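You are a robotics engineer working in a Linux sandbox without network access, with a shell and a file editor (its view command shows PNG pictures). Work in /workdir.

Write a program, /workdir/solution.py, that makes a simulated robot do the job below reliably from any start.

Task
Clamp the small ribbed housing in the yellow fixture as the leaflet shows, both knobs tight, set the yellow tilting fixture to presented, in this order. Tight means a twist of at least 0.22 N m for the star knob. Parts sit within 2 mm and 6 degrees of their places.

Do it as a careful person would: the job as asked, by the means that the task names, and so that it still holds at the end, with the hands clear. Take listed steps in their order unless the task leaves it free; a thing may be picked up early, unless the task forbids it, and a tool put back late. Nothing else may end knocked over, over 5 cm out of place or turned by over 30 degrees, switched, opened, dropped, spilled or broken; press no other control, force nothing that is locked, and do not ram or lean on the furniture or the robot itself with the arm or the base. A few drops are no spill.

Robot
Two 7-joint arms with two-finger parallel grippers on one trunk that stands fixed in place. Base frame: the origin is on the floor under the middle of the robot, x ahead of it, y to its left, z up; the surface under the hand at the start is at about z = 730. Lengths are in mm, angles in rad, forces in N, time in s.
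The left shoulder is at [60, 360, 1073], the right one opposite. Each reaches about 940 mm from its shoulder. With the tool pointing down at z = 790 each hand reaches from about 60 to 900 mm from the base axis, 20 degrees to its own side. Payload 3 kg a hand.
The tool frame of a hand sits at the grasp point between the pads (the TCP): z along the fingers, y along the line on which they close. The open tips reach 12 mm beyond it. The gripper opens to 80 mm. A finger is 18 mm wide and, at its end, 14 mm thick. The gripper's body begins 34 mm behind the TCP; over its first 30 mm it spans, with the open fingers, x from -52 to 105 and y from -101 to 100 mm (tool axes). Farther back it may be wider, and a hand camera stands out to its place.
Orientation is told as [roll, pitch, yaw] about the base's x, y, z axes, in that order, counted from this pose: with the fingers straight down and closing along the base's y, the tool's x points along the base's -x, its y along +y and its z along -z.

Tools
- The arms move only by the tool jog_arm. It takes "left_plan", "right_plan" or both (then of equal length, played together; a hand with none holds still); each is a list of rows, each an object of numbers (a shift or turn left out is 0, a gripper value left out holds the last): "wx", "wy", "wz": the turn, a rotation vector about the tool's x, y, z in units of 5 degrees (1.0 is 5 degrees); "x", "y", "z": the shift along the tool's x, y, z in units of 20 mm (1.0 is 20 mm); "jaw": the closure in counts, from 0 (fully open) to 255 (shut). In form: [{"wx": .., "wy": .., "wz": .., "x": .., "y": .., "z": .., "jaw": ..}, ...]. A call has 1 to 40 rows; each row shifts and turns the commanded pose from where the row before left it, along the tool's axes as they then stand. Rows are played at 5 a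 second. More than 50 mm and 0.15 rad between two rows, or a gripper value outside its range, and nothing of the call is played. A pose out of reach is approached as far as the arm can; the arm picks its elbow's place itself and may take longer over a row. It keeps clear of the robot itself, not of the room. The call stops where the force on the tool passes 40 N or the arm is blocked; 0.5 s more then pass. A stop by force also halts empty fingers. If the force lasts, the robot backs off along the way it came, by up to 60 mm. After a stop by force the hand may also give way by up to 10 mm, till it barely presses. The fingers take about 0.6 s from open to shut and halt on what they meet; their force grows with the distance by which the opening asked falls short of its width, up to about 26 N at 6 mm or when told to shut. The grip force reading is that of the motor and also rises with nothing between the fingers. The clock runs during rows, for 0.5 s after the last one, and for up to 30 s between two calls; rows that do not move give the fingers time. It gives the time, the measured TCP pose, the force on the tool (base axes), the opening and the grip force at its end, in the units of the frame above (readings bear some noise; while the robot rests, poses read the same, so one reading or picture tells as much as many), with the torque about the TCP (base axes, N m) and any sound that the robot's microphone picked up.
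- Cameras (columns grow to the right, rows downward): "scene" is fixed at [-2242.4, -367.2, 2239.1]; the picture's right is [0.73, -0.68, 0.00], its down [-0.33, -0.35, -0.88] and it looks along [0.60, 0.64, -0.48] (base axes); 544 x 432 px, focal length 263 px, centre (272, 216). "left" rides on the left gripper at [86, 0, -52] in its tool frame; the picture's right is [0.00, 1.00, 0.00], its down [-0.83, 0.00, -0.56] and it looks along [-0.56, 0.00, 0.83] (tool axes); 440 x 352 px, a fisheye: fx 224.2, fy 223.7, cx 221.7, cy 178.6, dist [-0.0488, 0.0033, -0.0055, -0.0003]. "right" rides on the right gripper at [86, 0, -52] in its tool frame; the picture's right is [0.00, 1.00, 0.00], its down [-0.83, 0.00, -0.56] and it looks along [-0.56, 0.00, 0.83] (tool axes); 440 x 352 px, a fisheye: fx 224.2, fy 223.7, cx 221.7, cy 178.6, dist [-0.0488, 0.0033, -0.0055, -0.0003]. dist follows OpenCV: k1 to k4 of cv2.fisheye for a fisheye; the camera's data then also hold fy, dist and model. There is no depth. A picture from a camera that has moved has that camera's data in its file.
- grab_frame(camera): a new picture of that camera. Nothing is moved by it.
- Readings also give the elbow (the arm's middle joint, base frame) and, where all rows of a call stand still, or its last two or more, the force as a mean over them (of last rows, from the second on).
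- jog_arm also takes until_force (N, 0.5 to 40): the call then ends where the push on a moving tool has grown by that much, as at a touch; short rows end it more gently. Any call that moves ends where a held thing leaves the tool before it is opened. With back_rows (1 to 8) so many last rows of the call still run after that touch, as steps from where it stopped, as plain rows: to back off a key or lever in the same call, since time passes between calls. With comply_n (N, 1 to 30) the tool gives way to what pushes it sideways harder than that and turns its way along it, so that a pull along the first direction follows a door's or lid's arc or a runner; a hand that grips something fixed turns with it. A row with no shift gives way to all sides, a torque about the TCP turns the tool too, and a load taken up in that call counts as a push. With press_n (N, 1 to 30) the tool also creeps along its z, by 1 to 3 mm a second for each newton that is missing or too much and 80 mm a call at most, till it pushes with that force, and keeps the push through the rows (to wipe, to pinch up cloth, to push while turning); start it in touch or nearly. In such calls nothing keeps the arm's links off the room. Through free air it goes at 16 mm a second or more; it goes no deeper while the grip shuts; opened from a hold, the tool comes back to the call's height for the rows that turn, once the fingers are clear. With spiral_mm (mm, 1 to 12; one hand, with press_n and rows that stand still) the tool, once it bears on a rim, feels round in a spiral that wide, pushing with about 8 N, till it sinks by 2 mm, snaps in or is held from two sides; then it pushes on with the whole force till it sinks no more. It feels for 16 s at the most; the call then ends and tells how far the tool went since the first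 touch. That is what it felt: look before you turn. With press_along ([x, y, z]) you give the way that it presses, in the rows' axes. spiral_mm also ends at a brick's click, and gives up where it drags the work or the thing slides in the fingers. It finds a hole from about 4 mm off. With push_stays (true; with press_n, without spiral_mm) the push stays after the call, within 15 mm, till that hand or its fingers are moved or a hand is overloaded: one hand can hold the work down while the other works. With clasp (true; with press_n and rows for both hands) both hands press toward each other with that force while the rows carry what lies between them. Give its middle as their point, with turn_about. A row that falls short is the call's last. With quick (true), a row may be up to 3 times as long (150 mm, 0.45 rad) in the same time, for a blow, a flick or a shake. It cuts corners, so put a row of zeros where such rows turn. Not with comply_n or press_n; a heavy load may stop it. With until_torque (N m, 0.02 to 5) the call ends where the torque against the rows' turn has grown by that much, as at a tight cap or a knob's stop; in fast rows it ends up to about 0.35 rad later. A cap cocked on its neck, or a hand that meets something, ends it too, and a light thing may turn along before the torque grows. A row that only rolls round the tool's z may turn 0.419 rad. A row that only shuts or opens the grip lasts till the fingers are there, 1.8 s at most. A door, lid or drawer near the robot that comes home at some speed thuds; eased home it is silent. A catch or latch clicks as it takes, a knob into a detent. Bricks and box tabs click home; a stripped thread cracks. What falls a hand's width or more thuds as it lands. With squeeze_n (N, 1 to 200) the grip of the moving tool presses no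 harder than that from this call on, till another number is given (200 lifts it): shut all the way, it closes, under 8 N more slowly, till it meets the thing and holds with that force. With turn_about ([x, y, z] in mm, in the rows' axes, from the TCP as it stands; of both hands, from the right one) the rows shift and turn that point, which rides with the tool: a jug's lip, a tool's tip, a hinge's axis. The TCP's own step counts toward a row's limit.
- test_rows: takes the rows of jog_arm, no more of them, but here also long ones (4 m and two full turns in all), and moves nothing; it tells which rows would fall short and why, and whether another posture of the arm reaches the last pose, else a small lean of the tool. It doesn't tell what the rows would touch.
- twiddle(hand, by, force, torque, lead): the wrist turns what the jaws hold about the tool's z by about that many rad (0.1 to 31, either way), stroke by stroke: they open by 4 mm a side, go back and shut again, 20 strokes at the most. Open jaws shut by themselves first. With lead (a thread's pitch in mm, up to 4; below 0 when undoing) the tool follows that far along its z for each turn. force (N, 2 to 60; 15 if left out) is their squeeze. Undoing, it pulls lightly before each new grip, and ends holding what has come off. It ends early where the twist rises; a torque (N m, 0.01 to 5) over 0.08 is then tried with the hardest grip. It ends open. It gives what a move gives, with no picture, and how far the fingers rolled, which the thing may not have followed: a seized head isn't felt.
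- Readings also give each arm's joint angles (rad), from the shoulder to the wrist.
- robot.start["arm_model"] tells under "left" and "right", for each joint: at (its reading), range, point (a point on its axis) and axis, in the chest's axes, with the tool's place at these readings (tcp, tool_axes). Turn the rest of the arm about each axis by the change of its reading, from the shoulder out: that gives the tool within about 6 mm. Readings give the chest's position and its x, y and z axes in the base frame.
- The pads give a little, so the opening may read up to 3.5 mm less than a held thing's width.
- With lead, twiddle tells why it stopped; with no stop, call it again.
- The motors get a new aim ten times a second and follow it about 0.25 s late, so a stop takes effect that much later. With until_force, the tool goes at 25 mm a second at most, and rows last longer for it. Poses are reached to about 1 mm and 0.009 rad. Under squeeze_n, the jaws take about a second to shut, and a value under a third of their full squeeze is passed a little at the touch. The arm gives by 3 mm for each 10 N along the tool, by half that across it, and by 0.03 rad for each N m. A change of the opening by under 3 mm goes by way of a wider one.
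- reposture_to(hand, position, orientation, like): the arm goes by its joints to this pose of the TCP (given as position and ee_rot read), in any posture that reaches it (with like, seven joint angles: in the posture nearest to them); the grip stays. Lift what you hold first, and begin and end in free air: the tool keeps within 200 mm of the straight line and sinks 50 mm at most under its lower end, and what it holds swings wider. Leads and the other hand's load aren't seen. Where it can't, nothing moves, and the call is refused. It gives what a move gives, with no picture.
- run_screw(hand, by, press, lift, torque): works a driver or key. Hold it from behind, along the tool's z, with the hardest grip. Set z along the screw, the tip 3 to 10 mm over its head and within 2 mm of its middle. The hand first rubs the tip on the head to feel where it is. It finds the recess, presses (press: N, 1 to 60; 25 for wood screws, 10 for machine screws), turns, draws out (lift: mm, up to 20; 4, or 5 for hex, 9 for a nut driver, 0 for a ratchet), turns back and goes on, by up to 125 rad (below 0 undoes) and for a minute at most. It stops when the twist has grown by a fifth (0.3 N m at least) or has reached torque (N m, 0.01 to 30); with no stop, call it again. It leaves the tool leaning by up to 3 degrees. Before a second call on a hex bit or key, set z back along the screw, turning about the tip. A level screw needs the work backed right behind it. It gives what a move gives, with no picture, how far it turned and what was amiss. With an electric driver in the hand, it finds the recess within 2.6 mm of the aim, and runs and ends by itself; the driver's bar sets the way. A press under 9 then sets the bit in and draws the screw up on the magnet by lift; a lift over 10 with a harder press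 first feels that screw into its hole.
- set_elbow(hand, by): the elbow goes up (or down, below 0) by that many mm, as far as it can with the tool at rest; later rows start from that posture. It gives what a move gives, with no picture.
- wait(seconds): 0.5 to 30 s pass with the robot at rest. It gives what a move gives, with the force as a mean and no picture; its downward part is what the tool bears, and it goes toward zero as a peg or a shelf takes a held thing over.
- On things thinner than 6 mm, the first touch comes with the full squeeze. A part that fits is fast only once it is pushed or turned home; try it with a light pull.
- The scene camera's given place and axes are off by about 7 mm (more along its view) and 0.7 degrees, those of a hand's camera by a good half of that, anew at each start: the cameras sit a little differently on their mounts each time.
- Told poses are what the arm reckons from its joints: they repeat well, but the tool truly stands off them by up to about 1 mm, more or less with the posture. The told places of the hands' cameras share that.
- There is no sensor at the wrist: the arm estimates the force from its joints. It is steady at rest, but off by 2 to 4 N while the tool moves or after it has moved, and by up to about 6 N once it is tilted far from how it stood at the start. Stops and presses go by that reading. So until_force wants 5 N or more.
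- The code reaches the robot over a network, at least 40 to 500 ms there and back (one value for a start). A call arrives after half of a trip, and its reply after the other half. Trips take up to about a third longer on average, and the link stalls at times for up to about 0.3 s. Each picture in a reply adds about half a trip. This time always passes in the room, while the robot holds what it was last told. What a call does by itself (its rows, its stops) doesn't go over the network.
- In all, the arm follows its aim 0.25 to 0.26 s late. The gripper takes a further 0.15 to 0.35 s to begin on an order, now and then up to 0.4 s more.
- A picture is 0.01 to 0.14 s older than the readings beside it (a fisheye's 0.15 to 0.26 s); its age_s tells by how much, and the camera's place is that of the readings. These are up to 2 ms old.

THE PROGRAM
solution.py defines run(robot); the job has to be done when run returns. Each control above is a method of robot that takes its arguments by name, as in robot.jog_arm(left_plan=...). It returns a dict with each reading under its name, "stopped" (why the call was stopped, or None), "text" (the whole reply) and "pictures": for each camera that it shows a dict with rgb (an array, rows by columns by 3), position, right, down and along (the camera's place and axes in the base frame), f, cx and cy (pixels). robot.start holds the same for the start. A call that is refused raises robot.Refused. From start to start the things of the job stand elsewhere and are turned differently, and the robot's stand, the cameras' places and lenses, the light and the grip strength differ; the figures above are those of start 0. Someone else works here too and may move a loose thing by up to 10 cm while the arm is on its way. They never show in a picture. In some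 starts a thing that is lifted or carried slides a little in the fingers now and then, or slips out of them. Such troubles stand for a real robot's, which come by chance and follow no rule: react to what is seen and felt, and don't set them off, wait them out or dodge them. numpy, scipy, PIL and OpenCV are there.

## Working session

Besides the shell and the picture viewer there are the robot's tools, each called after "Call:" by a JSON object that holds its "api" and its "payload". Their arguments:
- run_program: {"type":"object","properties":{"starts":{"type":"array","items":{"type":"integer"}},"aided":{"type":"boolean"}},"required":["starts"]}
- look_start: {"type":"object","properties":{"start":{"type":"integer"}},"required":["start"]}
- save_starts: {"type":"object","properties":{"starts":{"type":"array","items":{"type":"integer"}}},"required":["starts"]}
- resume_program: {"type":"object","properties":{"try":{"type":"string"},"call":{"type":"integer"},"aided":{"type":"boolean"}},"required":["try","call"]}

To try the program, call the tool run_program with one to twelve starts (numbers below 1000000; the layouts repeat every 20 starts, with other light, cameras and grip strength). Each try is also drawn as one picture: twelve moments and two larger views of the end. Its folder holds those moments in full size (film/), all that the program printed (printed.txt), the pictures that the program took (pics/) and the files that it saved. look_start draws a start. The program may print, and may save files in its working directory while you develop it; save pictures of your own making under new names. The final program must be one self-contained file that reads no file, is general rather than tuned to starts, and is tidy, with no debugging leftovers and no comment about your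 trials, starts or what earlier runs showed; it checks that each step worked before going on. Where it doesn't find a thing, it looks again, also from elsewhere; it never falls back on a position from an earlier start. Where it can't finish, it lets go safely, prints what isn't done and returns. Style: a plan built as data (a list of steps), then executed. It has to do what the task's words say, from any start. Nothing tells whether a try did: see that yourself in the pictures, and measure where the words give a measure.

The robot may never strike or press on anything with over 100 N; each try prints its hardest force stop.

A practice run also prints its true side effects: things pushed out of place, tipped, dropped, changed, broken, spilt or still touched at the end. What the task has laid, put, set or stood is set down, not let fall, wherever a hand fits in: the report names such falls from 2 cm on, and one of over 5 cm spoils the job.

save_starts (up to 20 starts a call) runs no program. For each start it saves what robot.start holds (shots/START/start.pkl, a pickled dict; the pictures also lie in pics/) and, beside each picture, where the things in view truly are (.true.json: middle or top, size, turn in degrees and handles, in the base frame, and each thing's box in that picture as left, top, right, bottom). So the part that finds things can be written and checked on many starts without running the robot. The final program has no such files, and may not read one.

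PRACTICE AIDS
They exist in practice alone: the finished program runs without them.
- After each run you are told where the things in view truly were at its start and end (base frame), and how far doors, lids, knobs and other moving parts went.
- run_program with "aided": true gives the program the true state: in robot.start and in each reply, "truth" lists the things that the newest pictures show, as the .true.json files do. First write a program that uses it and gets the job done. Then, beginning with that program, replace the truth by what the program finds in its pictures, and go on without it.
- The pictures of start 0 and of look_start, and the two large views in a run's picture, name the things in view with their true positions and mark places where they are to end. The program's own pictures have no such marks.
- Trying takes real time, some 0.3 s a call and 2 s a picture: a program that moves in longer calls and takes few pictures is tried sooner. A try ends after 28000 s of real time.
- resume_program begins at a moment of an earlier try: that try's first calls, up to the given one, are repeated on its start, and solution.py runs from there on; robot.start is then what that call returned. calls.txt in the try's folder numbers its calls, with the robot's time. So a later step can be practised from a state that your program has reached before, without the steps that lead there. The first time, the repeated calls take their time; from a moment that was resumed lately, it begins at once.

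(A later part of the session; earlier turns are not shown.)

```bash
cd /workdir; cat dev/src/50_arm.py dev/src/90_plan.py dev/hooks.py dev/mk.sh
```

```text
# ---------------------------------------------------------------- the arms

SHOULDERS = {"left": (60.0, 360.0, 1073.0), "right": (60.0, -360.0, 1073.0)}
TWIST_RANGE = {"left": (-209.0, 119.0), "right": (-119.0, 209.0)}
WRIST_REACH, FLANGE_DEPTH, WRIST_OFFSET, WRIST_RADIUS = 714.0, 207.0, 88.0, 65.0
TWIST_MARGIN = 14.0
TOUCH = 8.0


def tool_at(x, y, z, yaw=0.0, pitch=0.0):
    """A pose of the tool. With yaw and pitch zero it points down, the camera toward -x."""
    return flat(x, y, z, yaw) @ frame(turn=(0, pitch, 0)) @ POINTING_DOWN


def row_between(a, b):
    step = inverse(a) @ b
    values = np.r_[step[:3, 3] / 20, turn_of(step) / 5]
    return dict(zip(("x", "y", "z", "wx", "wy", "wz"), map(float, values)))


def jaw_row(width):
    return {"jaw": int(np.clip(round(255 * (1 - width / FULLY_OPEN)), 0, 255))}


class Arm:
    """One arm: its reach, its pose as far as it is known, and its calls to the robot."""

    def __init__(self, robot, side):
        self.robot, self.side = robot, side
        self.shoulder = np.array(SHOULDERS[side])
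        self.mount = np.eye(4)
        self.bias = np.zeros(3)
        self.reading = dict(robot.start)
        self.shunned = []
        self.pose = self.measured()

    def read(self, name):
        return np.array(self.reading[f"{self.side}_{name}"], float)

    @property
    def width(self):
        return float(self.read("gripper_width"))

    def measured(self):
        turn = Rotation.from_euler("xyz", self.read("ee_rot")).as_rotvec(degrees=True)
        return frame(self.read("position") + self.bias, turn) @ POINTING_DOWN

    def wrist(self, pose):
        """The wrist's place, and how far the last joint is turned, for poses of the tool."""
        x, y, z, tip = np.moveaxis(np.asarray(pose)[..., :3, :], -1, 0)
        flange = tip - FLANGE_DEPTH * z
        a, b = (np.sum((self.shoulder - flange) * axis, axis=-1) for axis in (x, y))
        inward = unit(a[..., None] * x + b[..., None] * y)
        middle = np.mean(TWIST_RANGE[self.side])
        return flange + WRIST_OFFSET * inward, middle + wrapped(np.degrees(np.arctan2(b, a)) - middle)

    def stretch(self, pose):
        return np.linalg.norm(self.wrist(pose)[0] - self.shoulder, axis=-1)

    def reaches(self, pose, slack=0.0):
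        low, high = TWIST_RANGE[self.side]
        twist, margin = self.wrist(pose)[1], TWIST_MARGIN - slack
        return ((self.stretch(pose) <= WRIST_REACH + slack / 3)
                & (twist >= low + margin) & (twist <= high - margin))

    def shuns(self, poses):
        """Which poses are close to one that the arm has failed to come to."""
        close = np.zeros(len(poses), bool)
        for failed in self.shunned:
            close |= np.linalg.norm((poses - failed)[:, :3] * [50, 50, 50, 1], axis=(1, 2)) < 20
        return close

    def clearances(self, poses, balls, boxes):
        """For each pose of the tool, the least gap between the boxes and the wrist or the balls
        that the tool carries."""
        poses = np.asarray(poses)
        centres = balls[:, :3] @ poses[:, :3, :3].transpose(0, 2, 1) + poses[:, None, :3, 3]
        centres = np.concatenate([centres, self.wrist(poses)[0][:, None]], axis=1)
        radii = np.r_[balls[:, 3], WRIST_RADIUS]
        least = np.full(len(poses), 40.0)
        for box in boxes:
            near = np.linalg.norm(centres - box.middle[:3, 3], axis=-1) < (
                np.linalg.norm(box.half) + radii + least[:, None])
            gaps = np.full(near.shape, np.inf)
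            gaps[near] = box.distance(centres[near])
            least = np.minimum(least, (gaps - radii).min(axis=1))
        return least

    def drawn_in(self, pose):
        """The pose, moved level toward the shoulder as far as the arm's length asks."""
        for _ in range(200):
            if self.stretch(pose) <= WRIST_REACH - 5:
                break
            toward = (self.shoulder - self.wrist(pose)[0]) * [1, 1, 0]
            pose = shifted(pose, 3 * unit(toward))
        return pose

    def coordinates(self, pose):
        """Position, swing away from upright, and the yaw that the last joint's range allows."""
        axis = pose[:3, 2]
        swing = unit(np.cross(axis, UP)) * math.degrees(math.acos(np.clip(-axis[2], -1, 1)))
        yaw = yaw_of(frame(turn=-swing) @ pose @ POINTING_DOWN)
        wrist, twist = self.wrist(pose)
        about = math.degrees(math.atan2(*(wrist - self.shoulder)[1::-1])) + twist
        return np.r_[pose[:3, 3], swing, about + wrapped(yaw - about)]

    def path(self, poses, step=40.0, turn=7.0):
        """Poses from the first of these through the others, in small steps."""
        path = [poses[0]]
        for a, b in itertools.pairwise(map(self.coordinates, poses)):
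            angle = np.linalg.norm((b - a)[3:6]) + abs((b - a)[6])
            count = math.ceil(max(np.linalg.norm((b - a)[:3]) / step, angle / turn) - 1e-3)
            for c in np.linspace(a, b, count + 1)[1:]:
                path.append(frame(c[:3], c[3:6]) @ tool_at(0, 0, 0, c[6]))
        return path

    def call(self, control, **arguments):
        try:
            reply = getattr(self.robot, control)(**arguments)
        except self.robot.Refused as refusal:
            raise Trouble(f"the {self.side} arm refused a call: {refusal}") from refusal
        self.reading.update(reply)
        return reply

    def play(self, rows, **options):
        """Play rows. Returns why they were stopped, or None."""
        for first in range(0, len(rows), 40):
            plan = {f"{self.side}_plan": rows[first:first + 40]}
            stopped = self.call("jog_arm", **plan, **options)["stopped"]
            if stopped:
                self.pose = self.measured()
                if "left the tool" in stopped:
                    raise Trouble(f"something slipped from the {self.side} hand")
                return stopped
        return None

    def glide(self, *poses, step=40.0, turn=7.0, **options):
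        """Go straight through these poses. Returns why the move was stopped, or None."""
        path = self.path([self.pose, *poses], step, turn)
        if len(path) < 2:
            return None
        stopped = self.play([row_between(a, b) for a, b in itertools.pairwise(path)] + [{}], **options)
        if not stopped:
            distance, angle = apart(self.measured(), path[-1])
            if distance > 8 or angle > 3:
                self.pose = self.measured()
                raise Trouble(f"the {self.side} arm fell {distance:.0f} mm short of its pose")
            self.pose = path[-1]
        return stopped

    def go(self, *poses, **options):
        """Like glide, where nothing should be in the way."""
        stopped = self.glide(*poses, **options)
        if stopped:
            raise Trouble(f"the {self.side} arm was stopped: {stopped}")

    def feel(self, goal, step=5.0):
        """Go gently toward a pose till something bears against the tool. Returns the distance left."""
        for _ in range(4):
            before = self.pose
            if not self.glide(goal, step=step, until_force=TOUCH) or apart(before, self.pose)[0] < 2:
                break
        return apart(self.pose, goal)[0]

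    def could_follow(self, poses):
        """Ask the robot whether the arm can go from here through these poses."""
        path = self.path([self.pose, *poses], 250.0, 45.0)
        rows = [row_between(a, b) for a, b in itertools.pairwise(path)][:40] or [{}]
        try:
            reply = self.robot.test_rows(**{f"{self.side}_plan": rows})
        except self.robot.Refused:
            return False
        return "short" not in reply["text"]

    def set_jaws(self, width):
        self.play([jaw_row(width), {}, {}])
        return self.width

    def roll(self, angle, rate, jaws=None, **options):
        """Roll about the tool's z, advancing as a right-hand thread would; first set the jaws."""
        count = math.ceil(abs(angle) / rate - 1e-6)
        step = flat(0, 0, THREAD_PITCH * angle / 360 / max(count, 1), angle / max(count, 1))
        rows = [row_between(np.eye(4), step)] * count
        stopped = self.play(([] if jaws is None else [jaw_row(jaws), {}]) + rows + [{}], **options)
        if not stopped:
            self.pose = self.pose @ np.linalg.matrix_power(step, count)
        return stopped

    def twist(self):
        """The torque about the upright, as the mean of several readings."""
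        readings = []
        for _ in range(6):
            self.call("wait", seconds=0.5)
            readings.append(self.read("torque")[2])
        return np.mean(readings)

    def look(self):
        """A new picture; the camera's place also tells the tool's pose best."""
        picture = self.call("grab_frame", camera=self.side)["pictures"][self.side]
        view = View(picture, self, self.width)
        self.pose = view.tool
        self.bias = self.pose[:3, 3] - self.read("position")
        return view


def table_up_to(height):
    return Box((200, 1400), (-1400, 1400), (TABLE - 300, TABLE + height))


def route(arm, start, goal, balls, boxes, margin=12.0):
    """Poses that lead from start to goal: up, across as low as is clear, and down. Or None."""
    ends = np.minimum(arm.clearances([start, goal], balls, boxes) - 1.5, 4.0)
    across = boxes + [table_up_to(LOOSE_HEIGHT)]

    def lifted(pose, z):
        return arm.drawn_in(raised(pose, z - pose[2, 3])) if z > pose[2, 3] else pose

    def clear(poses, things, gap):
        path = arm.path(poses, 15.0, 6.0)
        return (arm.clearances(path, balls, things).min() >= gap
                and arm.reaches(path, slack=10.0)[1:-1].all())

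    for z in np.arange(min(start[2, 3], goal[2, 3]), TABLE + 440, 20.0):
        first, last = lifted(start, z), lifted(goal, z)
        if arm.clearances([first, last], balls, across).min() < margin:
            continue
        a, b = arm.coordinates(first), arm.coordinates(last)
        middle = (a + b) / 2
        halfway = arm.drawn_in(frame(middle[:3], middle[3:6]) @ tool_at(0, 0, 0, middle[6]))
        if (clear([first, halfway, last], across, margin) and clear([start, first], boxes, ends[0])
                and clear([last, goal], boxes, ends[1])):
            return [first, halfway, last, goal]
    return None


# ---------------------------------------------------------------- the plan

Step = namedtuple("Step", "text action arguments", defaults=[()])
TRIES = 6

PLAN = [
    Step("find the fixture", Job.find_fixture),
    Step("look over the table", Job.survey),
    Step("set the housing on its pins", Job.install, [ON_PINS]),
    Step("lay the left strap", Job.install, [LEFT_STRAP]),
    Step("lay the right strap", Job.install, [RIGHT_STRAP]),
    Step("put on the left knob", Job.install, [LEFT_KNOB]),
    Step("run the left knob down", Job.run_down, [LEFT_KNOB]),
    Step("put on the right knob", Job.install, [RIGHT_KNOB]),
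    Step("run the right knob down", Job.run_down, [RIGHT_KNOB]),
    Step("tighten the right knob", Job.tighten, [RIGHT_KNOB]),
    Step("tighten the left knob", Job.tighten, [LEFT_KNOB]),
    Step("try the right knob again", Job.tighten, [RIGHT_KNOB]),
    Step("tilt the fixture to presented", Job.present),
    Step("take the hands away", Job.park),
]


def succeeds(action, *arguments):
    try:
        action(*arguments)
    except Trouble as trouble:
        print(f"  trouble: {trouble}")
        return False
    return True


def run(robot):
    job = Job(robot)
    for number, step in enumerate(PLAN):
        for _ in range(TRIES):
            if succeeds(step.action, job, *step.arguments):
                break
            any(succeeds(job.recover) for _ in range(3))
        else:
            succeeds(job.park)
            print("Not done:", "; ".join(step.text for step in PLAN[number:]))
            return
    print("Done: the housing is clamped and the fixture is presented.")


import pickle, time, builtins
_n = [0]; TAG = ['v', None]; _log = open('log.txt', 'w'); _T = [0, 0]
np.set_printoptions(precision=2, suppress=True, linewidth=200)
def log(*a): _log.write(f'[{_T[1]} {_T[0]:.0f}s] ' + ' '.join(map(str, a)) + '\n'); _log.flush()
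def print(*a): builtins.print(*a); log('PRINT', *a)
def _p(T): return f'{np.round(T[:3,3]).astype(int).tolist()}y{yaw_of(T):.0f}'
def _tp(T): return f'{np.round(T[:3,3]).astype(int).tolist()}y{yaw_of(T@POINTING_DOWN):.0f}t{180-lean_of(T):.0f}'
_call = Arm.call
def _c(self, control, **a):
    r = _call(self, control, **a); _T[0] = r.get('t', _T[0]); _T[1] += 1
    if r.get('stopped'): log('  stop', self.side, r['stopped'][:60], np.round(self.read('position')).tolist(), 'F', self.read('contact_force'), 'T', self.read('torque'), 'w', self.width)
    for line in r['text'].splitlines():
        if 'sound' in line.lower() or 'heard' in line.lower(): log('  SOUND', line[:150])
    return r
Arm.call = _c
_look = Arm.look
def _save(self):
    view = _look(self); rep = self.reading
    pic = dict(rep['pictures'][self.side], side=self.side, width=self.width, truth=rep.get('truth'), tag=TAG[0], note=TAG[1], mount=self.mount, t=rep['t'], fixture=JOB[0].bench.fixture, held=JOB[0].load and JOB[0].load.held, kind=JOB[0].load and JOB[0].load.thing.kind.name, seated={k: t.pose for k, t in JOB[0].bench.seated.items()}, leaflets=JOB[0].bench.leaflets)
    pickle.dump(pic, open(f'p{_n[0]:03d}.pkl', 'wb')); view.name = _n[0]; _n[0] += 1
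    log('  pic', view.name, TAG[0], self.side, _tp(self.pose))
    return view
Arm.look = _save
JOB = []
_init = Job.__init__
def _i(self, robot): _init(self, robot); JOB.append(self)
Job.__init__ = _i
def _wrap(owner, name, after=None, before=None, tag=True):
    f = owner[name] if isinstance(owner, dict) else getattr(owner, name)
    def g(*a, **k):
        old = TAG[0]
        if tag: TAG[0] = name
        if before: log(name, before(*a, **k))
        t0 = time.process_time()
        try: r = f(*a, **k)
        finally: TAG[0] = old
        if after: log('  ' + name, after(r, *a, **k), f'({time.process_time()-t0:.1f})' if time.process_time() - t0 > 1 else '')
        return r
    if isinstance(owner, dict): owner[name] = g
    else:
        setattr(owner, name, g)
        for i, s in enumerate(PLAN):
            if s.action is f: PLAN[i] = s._replace(action=g)
G = globals()
def _carry(c, *a):
    if c is None: return 'None'
    g = c.grasp
    return f"{g.thing.kind.name} {_p(g.thing.pose)} {g.arm.side} {_tp(g.thing.pose@inverse(g.held))} {tuple(g.grip)} open {g.opening} -> {'seat' if c.seated else 'drag' if len(c.trail) else 'stage'} {_p(c.destination)} cost {c.cost:.1f}"
_wrap(G, 'easiest_carry', _carry, tag=False)
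_wrap(G, 'fit_in_hand', lambda r, *a: f'{r[1].values} sup {r[1].support:.2f} n {r[1].count}', tag=False)
_wrap(G, 'fit_near', lambda r, v, e, *a, **k: f"{'fixture' if e is FIXTURE_EDGES else 'part'} {r[1].values} sup {r[1].support:.2f} n {r[1].count}", tag=False)
_wrap(G, 'fit_cameras', lambda r, *a: f'{r[0][:3,3]} {turn_of(r[0])} F {r[1][:3,3]} {yaw_of(r[1]):.2f} sup {r[2]:.2f}', tag=False)
_wrap(G, 'spot_leaflets', lambda r, *a: [_p(l) for l in r], tag=False)
_wrap(Bench, 'notice', lambda r, b, *a: ' '.join(t.kind.name[0] + _p(t.pose) for t in b.loose), tag=False)
_wrap(Arm, 'feel', lambda r, *a, **k: f'left {r:.1f}', tag=False)
_wrap(Arm, 'twist', lambda r, *a: f'{r:.3f}', tag=False)
_wrap(Arm, 'set_jaws', lambda r, a, w: f'{w:.0f} -> {r}', tag=False) if False else None
_wrap(Job, 'free_yaws', lambda r, *a: (r[0].side, *r[1:]), tag=False)
_wrap(Job, 'stroke', lambda r, j, arm, seat, *a: f'{r} wound {j.wound[seat.name]:.0f} w {arm.width} Tz {arm.read("torque")[2]} F {arm.read("contact_force")}', tag=False)
for _name in ('install', 'run_down', 'tighten'): _wrap(Job, _name, before=lambda j, s, *a: s.name)
for _name in ('survey', 'look_for', 'approach', 'drag', 'take', 'lay_down', 'aim', 'insert', 'check_seat', 'present', 'recover'):
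    if hasattr(Job, _name): _wrap(Job, _name, before=lambda *a, **k: '')
#!/bin/bash
cd /workdir/dev; cat src/*.py "$@" > ../solution.py; python -m py_compile ../solution.py
```

```bash
cd /workdir; sed -n 185,260p runs/023_start17/log.txt | cut -c1-200; sed -n 1,5p runs/023_start17/calls.txt | cut -c1-200
```

```text
[181 354s]   stroke False wound 1208 w 32.8 Tz 0.14 F [-1.1  1.5  2.8] 
[184 363s]   stroke False wound 1418 w 33.0 Tz -0.07 F [1.6 1.5 0.1] 
[187 371s]   stroke False wound 1598 w 33.0 Tz -0.04 F [ 0.1  0.4 -0.3] 
[190 380s]   stroke False wound 1808 w 32.8 Tz 0.05 F [-0.3  0.8 -0.6] 
[193 388s]   stroke False wound 1908 w 32.8 Tz -0.01 F [1.8 1.4 1.2] 
[195 391s] install the right knob
[195 391s]   easiest_carry knob [716, 13, 730]y54 left [714, 13, 752]y174t15 (0, 120, 34, True) open 58 -> seat [578, 3, 851]y-150 cost 1.5 
[195 391s] approach 
[198 397s]   pic 44 approach left [714, 14, 811]y174t15
[198 397s]   notice k[711, 78, 730]y51 
[198 397s]   easiest_carry knob [711, 78, 730]y51 left [712, 78, 752]y-9t10 (0, 300, 34, True) open 58 -> seat [578, 3, 851]y30 cost 1.1 
[198 397s] approach 
[202 408s]   pic 45 approach left [712, 78, 812]y-8t10
[202 408s]   notice k[710, 77, 730]y54 
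[202 408s] take 
[204 412s]   feel left 0.0 
[206 416s] insert 
[207 416s]   pic 46 insert left [710, 77, 812]y-6t10
[207 416s]   fit_in_hand [ 0.28 -0.38  0.37  0.19 -0.11 -0.01] sup 0.68 n 149 
[209 420s] aim 
[210 420s]   pic 47 aim left [579, 2, 896]y-30t10
[210 420s]   fit_in_hand [-0.18 -0.17  0.12 -0.52 -0.37 -0.1 ] sup 0.61 n 148 
[210 420s]   fit_near fixture [ 0.02  0.11 -0.14 -0.02 -0.06 -0.07] sup 0.92 n 312 
[212 422s]   pic 48 aim left [579, 3, 887]y-30t10
[212 422s]   fit_in_hand [ 0.04 -0.15 -0.   -0.37 -0.02 -0.08] sup 0.61 n 147 
[212 422s]   fit_near fixture [-0.28  0.17 -0.05 -0.01 -0.04 -0.06] sup 0.91 n 313 
[214 426s]   stop left stopped in row 6 (left hand): the force on the tool changed  [579.0, 2.0, 874.0] F [1.7 1.7 0.4] T [-0.07  0.07  0.19] w 32.5
[215 428s]   stop left stopped in row 3 (left hand): the force on the tool changed  [579.0, 2.0, 874.0] F [ 1.3  0.7 -0.2] T [-0.16 -0.04  0.19] w 32.5
[215 428s]   feel left 5.7 
[217 431s] check_seat 
[218 431s]   pic 49 check_seat left [579, 4, 933]y-30t11
[218 431s]   fit_near fixture [ 0.03  0.17 -0.11 -0.01 -0.09 -0.06] sup 0.92 n 310 
[218 431s]   fit_near part [0.03 0.23 0.06 0.02 0.11 0.58] sup 0.69 n 168 
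[218 431s] run_down the right knob
[218 431s]   free_yaws ('left', np.float64(-125.0), np.float64(5.0)) 
[221 436s]   pic 50 run_down left [578, 2, 896]y5t0
[221 436s]   fit_near fixture [ 0.05  0.02  0.62  0.03  0.05 -0.  ] sup 0.88 n 307 
[222 438s]   feel left 0.0 
[225 445s]   stroke False wound 125 w 33.3 Tz 0.15 F [-2.   3.1  1.2] 
[228 451s]   stroke False wound 245 w 33.0 Tz 0.09 F [1.2 1.1 0. ] 
[231 458s]   stroke False wound 365 w 33.0 Tz 0.11 F [-3.   0.6 -0.8] 
[234 466s]   stroke False wound 485 w 33.3 Tz -0.03 F [0.7 1.5 0.1] 
[237 473s]   stroke False wound 605 w 32.8 Tz 0.06 F [ 0.9  0.3 -1.3] 
[240 480s]   stroke False wound 725 w 32.5 Tz 0.12 F [0.6 2.4 0.4] 
[243 487s]   stroke False wound 845 w 33.0 Tz 0.09 F [-1.5  1.2  0.1] 
[246 494s]   stroke False wound 965 w 32.8 Tz 0.0 F [-2.9  2.6 -0.3] 
[249 501s]   stroke False wound 1085 w 32.5 Tz 0.02 F [-2.6  3.2 -0.6] 
[252 508s]   stroke False wound 1205 w 33.0 Tz -0.05 F [-2.6  1.8  2.5] 
[255 515s]   stroke False wound 1325 w 32.8 Tz 0.03 F [ 0.   2.2 -0.2] 
[258 522s]   stroke False wound 1445 w 32.8 Tz 0.06 F [-2.6  1.8 -0.5] 
[261 529s]   stroke False wound 1565 w 33.0 Tz 0.1 F [ 0.2  0.8 -0.8] 
[264 536s]   stroke False wound 1685 w 32.8 Tz 0.12 F [-4.6  2.1  0.1] 
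[267 543s]   stroke False wound 1805 w 32.8 Tz 0.13 F [-2.3  1.4  0. ] 
[270 550s]   stroke False wound 1908 w 33.0 Tz 0.05 F [-0.7  1.7  0.3] 
[272 554s] tighten the right knob
[272 554s]   free_yaws ('left', np.float64(-125.0), np.float64(5.0)) 
[275 560s]   pic 51 tighten left [578, 3, 894]y5t0
[275 560s]   fit_near fixture [ 0.06 -0.12  0.49  0.04  0.03 -0.02] sup 0.88 n 307 
[276 562s]   feel left 0.0 
[279 572s]   stroke False wound 2015 w 33.0 Tz -0.02 F [-0.2  1.6 -0.5] 
[285 580s]   twist -0.042 
[292 589s]   twist -0.002 
[295 603s]   stroke False wound 2135 w 32.5 Tz 0.04 F [ 0.2  1.6 -0.2] 
[301 610s]   twist 0.058 
[308 620s]   twist 0.065 
[311 629s]   stop left stopped in row 14 (left hand): the torque grew by the amount [578.0, 3.0, 867.0] F [-0.8  0.4 -0.7] T [-0.09  0.   -0.06] w 32.5
[311 629s]   stroke True wound 2186 w 32.5 Tz -0.06 F [-0.8  0.4 -0.7] 
[317 637s]   twist 0.125 
[324 646s]   twist 0.160 
[327 651s]   stop left stopped in row 3 (left hand): the torque grew by the amount  [577.0, 2.0, 867.0] F [ 1.5  1.2 -0.3] T [-0.56  0.01 -0.08] w 32.5
[327 651s]   stroke True wound 2193 w 32.5 Tz -0.08 F [ 1.5  1.2 -0.3] 
[333 659s]   twist 0.095 
[340 668s]   twist 0.033 
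[343 673s]   stop left stopped in row 3 (left hand): the torque grew by the amount  [578.0, 2.0, 867.0] F [0.2 0.5 2.1] T [ 0.19  0.15 -0.11] w 32.5
[343 673s]   stroke True wound 2195 w 32.5 Tz -0.11 F [0.2 0.5 2.1] 
[349 680s]   twist 0.117 
1 1.8 s test_rows
2 4.0 s jog_arm
3 4.2 s test_rows
4 6.0 s jog_arm
5 6.3 s grab_frame
```

```bash
cd /workdir; cat dev/src/10_base.py dev/src/20_models.py dev/src/25_parts.py
```

```text
"""Clamp the ribbed housing in the yellow tilting fixture, then tilt it to "presented".

The job is the list PLAN at the end of this file. Lengths are in mm and angles in
degrees; a pose is a 4x4 matrix in the base frame unless it is said otherwise.
"""
import functools
import itertools
import math
from collections import namedtuple

import cv2
import numpy as np
from scipy.spatial.transform import Rotation

TABLE = 730.0
LOOSE_HEIGHT = 48.0
UP = np.array([0.0, 0.0, 1.0])


class Trouble(Exception):
    """Something did not go as planned; the text says what."""


# ---------------------------------------------------------------- geometry

def frame(at=(0, 0, 0), turn=(0, 0, 0)):
    """A pose from a position and a rotation vector."""
    pose = np.eye(4)
    pose[:3, :3] = Rotation.from_rotvec(np.asarray(turn, float), degrees=True).as_matrix()
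    pose[:3, 3] = at
    return pose


def flat(x, y, z, yaw=0.0):
    return frame((x, y, z), (0, 0, yaw))


def nudge(six):
    return frame(six[:3], six[3:6])


def inverse(pose):
    return np.linalg.inv(pose)


def apply(pose, points):
    return np.asarray(points, float) @ pose[:3, :3].T + pose[:3, 3]


def shifted(pose, by):
    return frame(by) @ pose


def raised(pose, height):
    return shifted(pose, height * UP)


def turn_of(pose):
    return Rotation.from_matrix(pose[:3, :3]).as_rotvec(degrees=True)


def yaw_of(pose):
    return math.degrees(math.atan2(pose[1, 0] - pose[0, 1], pose[0, 0] + pose[1, 1]))


def lean_of(pose):
    return math.degrees(math.acos(np.clip(pose[2, 2], -1, 1)))


def apart(a, b):
    """The distance and the angle between two poses."""
    step = inverse(a) @ b
    return np.linalg.norm(step[:3, 3]), np.linalg.norm(turn_of(step))


def wrapped(angle, period=360.0):
    return (angle + period / 2) % period - period / 2


def unit(vectors):
    vectors = np.asarray(vectors, float)
    return vectors / np.maximum(np.linalg.norm(vectors, axis=-1, keepdims=True), 1e-9)


class Box:
    """A solid box, given by its extents in a frame; its upright edges may be rounded."""

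    def __init__(self, x, y, z, corner=0.0, pose=np.eye(4)):
        self.extents, self.corner, self.pose = (x, y, z), corner, pose
        low, high = np.sort(np.array([x, y, z], float)).T
        self.half = (high - low) / 2
        self.middle = pose @ frame((low + high) / 2)
        self.into = inverse(self.middle)

    def at(self, pose):
        return Box(*self.extents, self.corner, pose @ self.pose)

    def distance(self, points):
        out = np.abs(apply(self.into, points)) - self.half
        x, y = out[..., 0] + self.corner, out[..., 1] + self.corner
        side = np.hypot(np.maximum(x, 0), np.maximum(y, 0)) + np.minimum(np.maximum(x, y), 0)
        side, top = side - self.corner, out[..., 2]
        return (np.hypot(np.maximum(side, 0), np.maximum(top, 0))
                + np.minimum(np.maximum(side, top), 0))

    def hides(self, eye, points, grown=0.0):
        """Which points the box hides from the eye."""
        start = apply(self.into, eye)
        ray = apply(self.into, points) - start + 1e-9
        half = self.half + grown
        a, b = (-half - start) / ray, (half - start) / ray
        enter, leave = np.minimum(a, b).max(-1), np.maximum(a, b).min(-1)
        return (enter < leave) & (enter < 1) & (leave > 0)

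    def balls(self, radius):
        """Rows (x, y, z, radius) of balls that fill the box."""
        radius = min(radius, self.half.min())
        axes = [np.linspace(-room, room, 1 + math.ceil(room / (0.7 * radius)))
                for room in self.half - radius]
        centres = apply(self.middle, list(itertools.product(*axes)))
        return np.c_[centres, np.full(len(centres), radius)]


def post(x, y, radius, z):
    return Box((x - radius, x + radius), (y - radius, y + radius), z, radius)


def placed(boxes, pose):
    return [box.at(pose) for box in boxes]


def circle(x, y, radius):
    """A closed outline, counter-clockwise; reversed, an outline stands for a hole."""
    angle = np.linspace(0, 2 * np.pi, 48, endpoint=False)
    return np.c_[x + radius * np.cos(angle), y + radius * np.sin(angle)]


def oblong(x, y, corner=0.01):
    ring = circle(0, 0, corner)
    quarters = [np.roll(ring, -12 * i, 0)[:13] for i in range(4)]
    xs, ys = (x[1] - corner, x[0] + corner), (y[1] - corner, y[0] + corner)
    centres = [(xs[0], ys[0]), (xs[1], ys[0]), (xs[1], ys[1]), (xs[0], ys[1])]
    return np.vstack([quarter + centre for quarter, centre in zip(quarters, centres)])


def mirrored(upper):
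    """A closed outline from its half with y > 0, listed from +x to -x."""
    upper = np.asarray(upper, float)
    return np.vstack([upper, upper[::-1] * [1, -1]])


class Edges:
    """Points on the rims of a model, with what is needed to find them in a picture.

    `cap` and `wall` are the normals of the two faces that meet in a rim. `tint` is the colour
    that the inside of an outline has more of than its outside; zero stands for any change.
    """

    def __init__(self, table):
        self.table = table
        self.points, self.along, self.cap, self.wall, self.tint = np.split(table, 5, axis=1)

    def __add__(self, other):
        return Edges(np.vstack([self.table, other.table]))

    def __getitem__(self, which):
        return Edges(self.table[which])

    def __len__(self):
        return len(self.table)


def rim(outline, z, cap=1, tint=(0, 0, 0), printed=False, spacing=2.0):
    """Edges along an outline: the top (cap 1) or bottom (cap -1) of a wall, or a printed line."""
    ring = np.vstack([outline, outline[:1]])
    run = np.r_[0, np.cumsum(np.linalg.norm(np.diff(ring, axis=0), axis=1))]
    count = max(12, round(run[-1] / spacing))
    where = (np.arange(count) + 0.5) * run[-1] / count

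    def at(lengths):
        xy = [np.interp(lengths % run[-1], run, column) for column in ring.T]
        return np.c_[xy[0], xy[1], np.full(count, z)]

    along = unit(at(where + 0.6) - at(where - 0.6))
    wall = np.cross(along, UP) * (not printed)
    return Edges(np.c_[at(where), along, np.tile(cap * UP, (count, 1)), wall,
                       np.tile(tint, (count, 1))])


def prism(outline, bottom, top, **look):
    return rim(outline, top, 1, **look) + rim(outline, bottom, -1, **look)


# ---------------------------------------------------------------- the hand

POINTING_DOWN = frame(turn=(0, 180, 0))
CAMERA = frame((86.3, 0, -52.5), (0, -34.25, 0)) @ frame(turn=(0, 0, 90))
IMAGE_CIRCLE = 230.0
FAINT = 0.035
FULLY_OPEN = 80.0


def fingers(width):
    """The two fingers in the tool's frame."""
    inner = width / 2
    return [box for side in (1, -1) for box in (
        Box((-9, 9), (side * inner, side * (inner + 14)), (-6, 12)),
        Box((-10, 10), (side * (inner + 3), side * (inner + 22)), (-20, -6)),
        Box((-11, 11), (side * (inner + 3), side * (inner + 27)), (-36, -20)))]


def palm():
    return [Box((-17, 17), (-102, 102), (-66, -34)), Box((-32, 32), (-102, 102), (-100, -60))]


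def body_balls():
    """Balls that fill the hand without its fingers, and the wrist."""
    block = Box((-53, -24), (-16, 16), (-83, -44))
    camera = [Box((72, 107), (-16, 16), (-82, -37)), Box((20, 90), (-12, 12), (-100, -60))]
    wrist = [(0, 0, -135, 47), (-39, 39, -132, 26), (0, 0, -175, 49), (0, 0, -215, 52)]
    return np.vstack([box.balls(16) for box in palm() + camera] + [block.balls(9), wrist])


BODY_BALLS = body_balls()


@functools.cache
def hand_balls(width):
    return np.vstack([BODY_BALLS] + [box.balls(7) for box in fingers(width)])


# ---------------------------------------------------------------- the fixture
# Its frame lies on the table under the middle of the tilting axis; y runs along that axis.

YELLOW = np.array([0.6, 0.4, -1.0])
WHITE = np.array([1.0, 1.0, 1.0]) / 3
PLATE_TOP, PAD_TOP, PIN_TOP, HEEL_TOP, STUD_TOP = 56.0, 60.0, 75.0, 104.0, 128.0
STUD_Y = 80.0
LEVER = frame((0, -153, 68))
LEVER_REST, LEVER_TRAVEL, LEVER_GRIP = 20.0, 40.0, 106.0


def lever(angle):
    """The lever's frame, z along its rod, when the plate is tilted by this angle."""
    return LEVER @ frame(turn=(0, LEVER_REST - angle, 0))


def both_sides(make):
    return [box for side in (1, -1) for box in make(side)]


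PLATE = Box((-52, 52), (-120, 120), (46, PLATE_TOP))
ON_PLATE = [post(0, 30, 5.5, (PAD_TOP, PIN_TOP)), post(0, -27, 8.5, (PAD_TOP, PIN_TOP)),
            Box((38, 51), (-22.5, 22.5), (PLATE_TOP, 66))] + both_sides(lambda side: [
                post(0, side * STUD_Y, 4.5, (PLATE_TOP, STUD_TOP)),
                Box((-18, 18), (side * 98, side * 120.5), (PLATE_TOP, 112)),
                Box((-11, 22), (-8, 8), (PLATE_TOP, 77), 5, flat(35, side * 65, 0, side * 53))])
STAND = [Box((-89, 65), (-166, 166), (0, 10)), Box((-16, 16), (-166, -133), (52, 84))] + both_sides(
    lambda side: [Box((-46, 46), (side * 122, side * 135), (9, 45)),
                  Box((-28, 28), (side * 122, side * 135), (45, 91))])
LEVER_PARTS = [post(0, 0, 6, (0, 72)), post(0, 0, 11, (71, 122))]


def fixture_edges():
    bare = dict(tint=-YELLOW, spacing=2.0)
    edges = prism(oblong((-52, 52), (-120, 120)), 46.8, PLATE_TOP, tint=YELLOW, spacing=3.0)
    edges = edges[(edges.points[:, 0] < 50) | (np.abs(edges.points[:, 1]) > 88)]
    for x, y, radius in ((0, 30, 11.9), (0, -27, 14.9), (19, 0, 3.5), (-19, 0, 3.5)):
        edges += prism(circle(x, y, radius), PLATE_TOP - 0.3, PAD_TOP + 1, **bare)
    for x, y in itertools.product((38, -38), (110, -110)):
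        edges += rim(circle(x, y, 3.9), PLATE_TOP + 0.7, printed=True, **bare)
    edges += rim(oblong((-47.8, -39.7), (-19.5, 19.5)), PLATE_TOP + 0.2, printed=True, **bare)
    return edges + rim(oblong((-84.2, -63.4), (-155.6, 155.6)), 10.4, printed=True, tint=WHITE, spacing=5.0)


FIXTURE_EDGES = fixture_edges()
FIXTURE_BLOCKERS = ([Box((-51, 51), (-119, 119), (48, PLATE_TOP - 1))] + ON_PLATE + STAND[1:]
                    + placed(LEVER_PARTS, lever(0)))


def fixture_boxes(pose):
    return placed([PLATE] + ON_PLATE + STAND + placed(LEVER_PARTS, lever(0)), pose)


# ---------------------------------------------------------------- the leaflets
# A leaflet stands as a tent; its frame lies under the middle of the foot of its printed face.

LEAFLET_HALF_WIDTH, LEAFLET_SLOPE = 210.0, 282.0
LEAFLET_FACE = frame(turn=(0, -70, 0))
LEAFLET_BACK = frame((188, 0, 0), (0, -110, 0))
LEAFLET_SIDES = (-LEAFLET_HALF_WIDTH, LEAFLET_HALF_WIDTH)
LEAFLET_EDGES = rim(oblong((0, LEAFLET_SLOPE), LEAFLET_SIDES), 0, printed=True, tint=WHITE, spacing=8.0)
LEAFLET = [Box((0, LEAFLET_SLOPE), LEAFLET_SIDES, (-3, 3), pose=LEAFLET_FACE),
           Box((0, LEAFLET_SLOPE), LEAFLET_SIDES, (-3, 3), pose=LEAFLET_BACK)]


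# ---------------------------------------------------------------- the loose parts
# A part's frame lies in the middle of its underside, with x along its length.

# `walls` hide some of the edges, `boxes` enclose the part, and `touches` are points on its top.
Kind = namedtuple("Kind", "name height period edges walls boxes grip_height grips touches look")
# The least score of a kind's outline; the ranges of its brightness and yellowness against the table.
Look = namedtuple("Look", "score shade yellow")
# A grip that is not `square` serves only to bring a part out of a tight place.
Grip = namedtuple("Grip", "x yaw width square")
Thing = namedtuple("Thing", "kind pose")


def merged(*outlines, without=()):
    """The outline round several shapes, with some others cut away."""
    canvas = np.zeros((1400, 1400), np.uint8)
    for value, shapes in ((1, outlines), (0, without)):
        for shape in shapes:
            cv2.fillPoly(canvas, [np.round(shape * 10 + 700).astype(np.int32)], value)
    contour = max(cv2.findContours(canvas, cv2.RETR_EXTERNAL, cv2.CHAIN_APPROX_NONE)[0], key=len)
    return (contour[::-4, 0] - 700) / 10


def hull(*outlines):
    return cv2.convexHull(np.vstack(outlines).astype(np.float32))[:, 0].astype(float)


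def housing():
    """Open side up; +x is the end with the big bore."""
    holes = [(x, side * y) for x, y in ((-14, 22.5), (40, 21.5)) for side in (1, -1)]
    bosses = [circle(x, y, 5.8) for x, y in holes]
    tabs = mirrored([(61, 11.7), (50, 13.6), (-50, 13.6), (-61, 11.7)])
    outside = merged(hull(circle(-30, 0, 25), circle(27, 0, 28.3)), tabs)
    inside = merged(hull(circle(-30, 0, 19), circle(27, 0, 22.5)), without=bosses)
    edges = rim(outside, 44) + rim(inside[::-1], 44)
    for x, y in holes:
        edges += rim(circle(x, y, 2.3)[::-1], 44)
    for x, bore, boss in ((27, 9, 16), (-30, 6, 13)):
        edges += rim(circle(x, 0, bore)[::-1], 11) + rim(circle(x, 0, boss), 11)
    walls = both_sides(lambda side: [Box((-45, 45), (side * 20, side * 26), (11, 43)),
                                     Box((side * 47, side * 58), (-22, 22), (11, 43))])
    boxes = [Box((-55, 55), (-28, 28), (0, 44), 24), Box((-61, 61), (-13, 13), (30, 44))]
    grips = [Grip(0, 0, 55, True), Grip(0, 180, 55, True)]
    grips += [Grip(x, yaw, 12, False) for x in (55, -55) for yaw in (90, 270)]
    touches = [(55, 0), (-55, 0), (0, 23.5), (0, -23.5)]
    return Kind("housing", 44, 360, edges, walls, boxes, 33, grips, touches,
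                Look(0.48, (0.5, 9), (-9, 0.35)))


def strap():
    edges = prism(oblong((-29, 29), (-11, 11), 4), 0, 10, spacing=1.5) + rim(circle(0, 0, 4.8)[::-1], 10)
    grips = []
    for yaw in range(0, 360, 15):
        along, across, _ = apply(flat(0, 0, 0, -yaw), edges.points).T
        grips.append(Grip(0, yaw, round(2 * across[np.abs(along) < 10].max()), yaw % 180 == 0))
    touches = list(itertools.product((22, 11, -11, -22), (4, -4)))
    return Kind("strap", 10, 180, edges, [], [Box((-29, 29), (-11, 11), (0, 10), 4)], 9, grips, touches,
                Look(0.55, (0.5, 9), (0.2, 9)))


def knob():
    lobes = [circle(12 * math.cos(a), 12 * math.sin(a), 6) for a in np.radians(range(30, 360, 60))]
    star = merged(circle(0, 0, 14.5), *lobes)
    edges = prism(star, 9.5, 21, spacing=1.2) + rim(circle(0, 0, 4.5)[::-1], 21, spacing=1.0)
    grips = [Grip(0, yaw, 34, yaw % 60 == 0) for yaw in range(0, 360, 10)]
    walls, boxes = [Box((-10, 10), (-10, 10), (10, 20.5))], [post(0, 0, 17.5, (0, 21))]
    return Kind("knob", 21, 60, edges, walls, boxes, 17, grips, circle(0, 0, 10)[::4],
                Look(0.47, (0, 0.85), (-9, 0.3)))


HOUSING, STRAP, KNOB = housing(), strap(), knob()
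STOCK = ((HOUSING, 1), (STRAP, 2), (KNOB, 2))

# A seat is a part's place in the fixture's frame. `turns` are the yaws that the part may have
# there; `lead` is how far above it the part first meets its pin or stud.
Seat = namedtuple("Seat", "name kind place turns lead")
KNOB_TIGHT, KNOB_STARTED, THREAD_PITCH = HEEL_TOP + STRAP.height, STUD_TOP - 7, 1.25
ON_PINS = Seat("the housing", HOUSING, (0, 0, PAD_TOP), (-90,), PIN_TOP - PAD_TOP)
LEFT_STRAP, RIGHT_STRAP = (
    Seat(f"the {side} strap", STRAP, (0, y, HEEL_TOP), (-90, 90), STUD_TOP - HEEL_TOP)
    for side, y in (("left", STUD_Y), ("right", -STUD_Y)))
LEFT_KNOB, RIGHT_KNOB = (
    Seat(f"the {side} knob", KNOB, (0, y, KNOB_STARTED), range(0, 360, 15), STUD_TOP - KNOB_STARTED)
    for side, y in (("left", STUD_Y), ("right", -STUD_Y)))


def boxes_of(things):
    return [box for thing in things for box in placed(thing.kind.boxes, thing.pose)]
```

```bash
cd /workdir; sed -n 260,564p runs/023_start17/log.txt | grep -E "stop|SOUND|PRINT" | cut -c1-170 | awk 'NR%3==1' | head -40; grep -c . runs/023_start17/log.txt; grep -E "stroke" runs/023_start17/log.txt | tail -3; sed -n 270,312p runs/023_start17/calls.txt | tr '\n' ';'
```

```text
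[359 694s]   stop left stopped in row 2 (left hand): the torque grew by the amount  [578.0, 2.0, 867.0] F [ 0.7  1.2 -1.5] T [-0.22  0.02 -0.05] w 32.5
[407 759s]   stop left stopped in row 2 (left hand): the torque grew by the amount  [577.0, 2.0, 867.0] F [-0.1  0.3  1.1] T [-0.17  0.12 -0.11] w 32.5
[455 824s]   stop left stopped in row 2 (left hand): the torque grew by the amount  [577.0, 2.0, 867.0] F [-1.3  3.2 -1.7] T [-0.45 -0.23 -0.13] w 32.5
[489 868s]   stop left stopped in row 2 (left hand): the torque grew by the amount  [577.0, 2.0, 867.0] F [ 0.   2.  -0.3] T [-0.38  0.08 -0.26] w 32.5
[537 932s]   stop left stopped in row 2 (left hand): the torque grew by the amount  [578.0, 2.0, 867.0] F [1.5 2.  0. ] T [-0.39  0.07 -0.19] w 32.5
[585 996s]   stop left stopped in row 2 (left hand): the torque grew by the amount  [578.0, 2.0, 867.0] F [-0.6  2.9  0.7] T [-0.17 -0.05 -0.34] w 32.5
[633 1061s]   stop left stopped in row 2 (left hand): the torque grew by the amount  [578.0, 2.0, 867.0] F [ 0.4  1.  -1. ] T [-0.31  0.14 -0.1 ] w 32.5
[667 1105s]   stop left stopped in row 2 (left hand): the torque grew by the amount  [578.0, 2.0, 866.0] F [-0.6  2.7  0.8] T [-0.22  0.05 -0.27] w 32.5
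[715 1170s]   stop left stopped in row 2 (left hand): the torque grew by the amount  [578.0, 2.0, 866.0] F [-0.3  2.   0. ] T [-0.28 -0.09 -0.12] w 32.5
[763 1235s]   stop left stopped in row 2 (left hand): the torque grew by the amount  [579.0, 2.0, 866.0] F [-1.   2.1  1. ] T [-0.13 -0.03 -0.36] w 32.5
[811 1300s]   stop left stopped in row 2 (left hand): the torque grew by the amount  [579.0, 2.0, 866.0] F [-1.2  3.2  1. ] T [-0.29 -0.15 -0.38] w 32.5
[856 1360s] PRINT   trouble: the right knob does not come tight
[893 1409s]   stop left stopped in row 2 (left hand): the torque grew by the amount  [579.0, 2.0, 866.0] F [ 1.8  1.  -0.8] T [-0.19  0.04 -0.25] w 32.5
[941 1473s]   stop left stopped in row 2 (left hand): the torque grew by the amount  [579.0, 2.0, 866.0] F [-1.2  2.5 -0.8] T [-0.52 -0.14 -0.17] w 32.5
[989 1537s]   stop left stopped in row 2 (left hand): the torque grew by the amount  [579.0, 2.0, 866.0] F [ 0.6  1.7 -0.1] T [ 0.05  0.02 -0.29] w 32.5
[1037 1602s]   stop left stopped in row 2 (left hand): the torque grew by the amount  [579.0, 2.0, 866.0] F [0.8 1.  1.1] T [-0.11  0.06 -0.17] w 32.5
[1071 1646s]   stop left stopped in row 2 (left hand): the torque grew by the amount  [579.0, 2.0, 866.0] F [-1.2  2.9 -0.8] T [-0.25 -0.15  0.03] w 32.5
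[1119 1710s]   stop left stopped in row 2 (left hand): the torque grew by the amount  [580.0, 2.0, 866.0] F [0.3 3.6 1.1] T [-0.27 -0.06 -0.16] w 32.5
[1167 1775s]   stop left stopped in row 2 (left hand): the torque grew by the amount  [580.0, 2.0, 866.0] F [-0.2  2.7 -1.3] T [-0.47 -0.04 -0.02] w 32.5
[1215 1839s]   stop left stopped in row 2 (left hand): the torque grew by the amount  [580.0, 2.0, 866.0] F [2.2 2.4 0.5] T [-0.19  0.26 -0.23] w 32.8
[1249 1884s]   stop left stopped in row 2 (left hand): the torque grew by the amount  [580.0, 2.0, 866.0] F [-0.5  2.3 -0.1] T [-0.1  -0.11 -0.13] w 32.8
[1297 1949s]   stop left stopped in row 2 (left hand): the torque grew by the amount  [580.0, 2.0, 866.0] F [0.1 3.1 0.2] T [-0.29 -0.2   0.05] w 32.8
[1345 2012s]   stop left stopped in row 2 (left hand): the torque grew by the amount  [580.0, 2.0, 866.0] F [0.  0.7 0.5] T [-0.29  0.08 -0.01] w 32.8
[1393 2077s]   stop left stopped in row 2 (left hand): the torque grew by the amount  [580.0, 2.0, 867.0] F [-1.2  2.8  1.1] T [-0.17 -0.25  0.  ] w 32.8
[1438 2137s] PRINT   trouble: the right knob does not come tight
564
[1393 2077s]   stroke True wound 2228 w 32.8 Tz 0.0 F [-1.2  2.8  1.1] 
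[1409 2098s]   stroke True wound 2229 w 32.8 Tz -0.09 F [-1.   2.9  0.9] 
[1425 2120s]   stroke True wound 2229 w 32.8 Tz 0.1 F [0.5 3.1 0.1] 
270 475.8 s jog_arm;271 477.6 s jog_arm;272 479.8 s jog_arm;273 482.6 s jog_arm;274 484.6 s jog_arm;275 487.0 s jog_arm;276 489.9 s jog_arm;277 491.7 s jog_arm;278 493.9 s jog_arm;279 496.9 s jog_arm;280 498.9 s jog_arm;281 501.1 s jog_arm;282 504.1 s jog_arm;283 505.8 s jog_arm;284 508.0 s jog_arm;285 511.4 s jog_arm;286 513.1 s jog_arm;287 515.3 s jog_arm;288 518.1 s jog_arm;289 520.1 s jog_arm;290 522.3 s jog_arm;291 525.2 s jog_arm;292 527.0 s jog_arm;293 529.2 s jog_arm;294 532.2 s jog_arm;295 533.9 s jog_arm;296 536.1 s jog_arm;297 539.2 s jog_arm;298 541.0 s jog_arm;299 543.1 s jog_arm;300 546.1 s jog_arm;301 547.9 s jog_arm;302 550.0 s jog_arm;303 551.8 s jog_arm;304 553.6 s jog_arm;305 553.9 s test_rows;306 555.3 s jog_arm;307 559.8 s jog_arm;308 560.1 s grab_frame;309 562.4 s jog_arm;310 564.2 s jog_arm;311 565.9 s jog_arm;312 572.3 s jog_arm;
```

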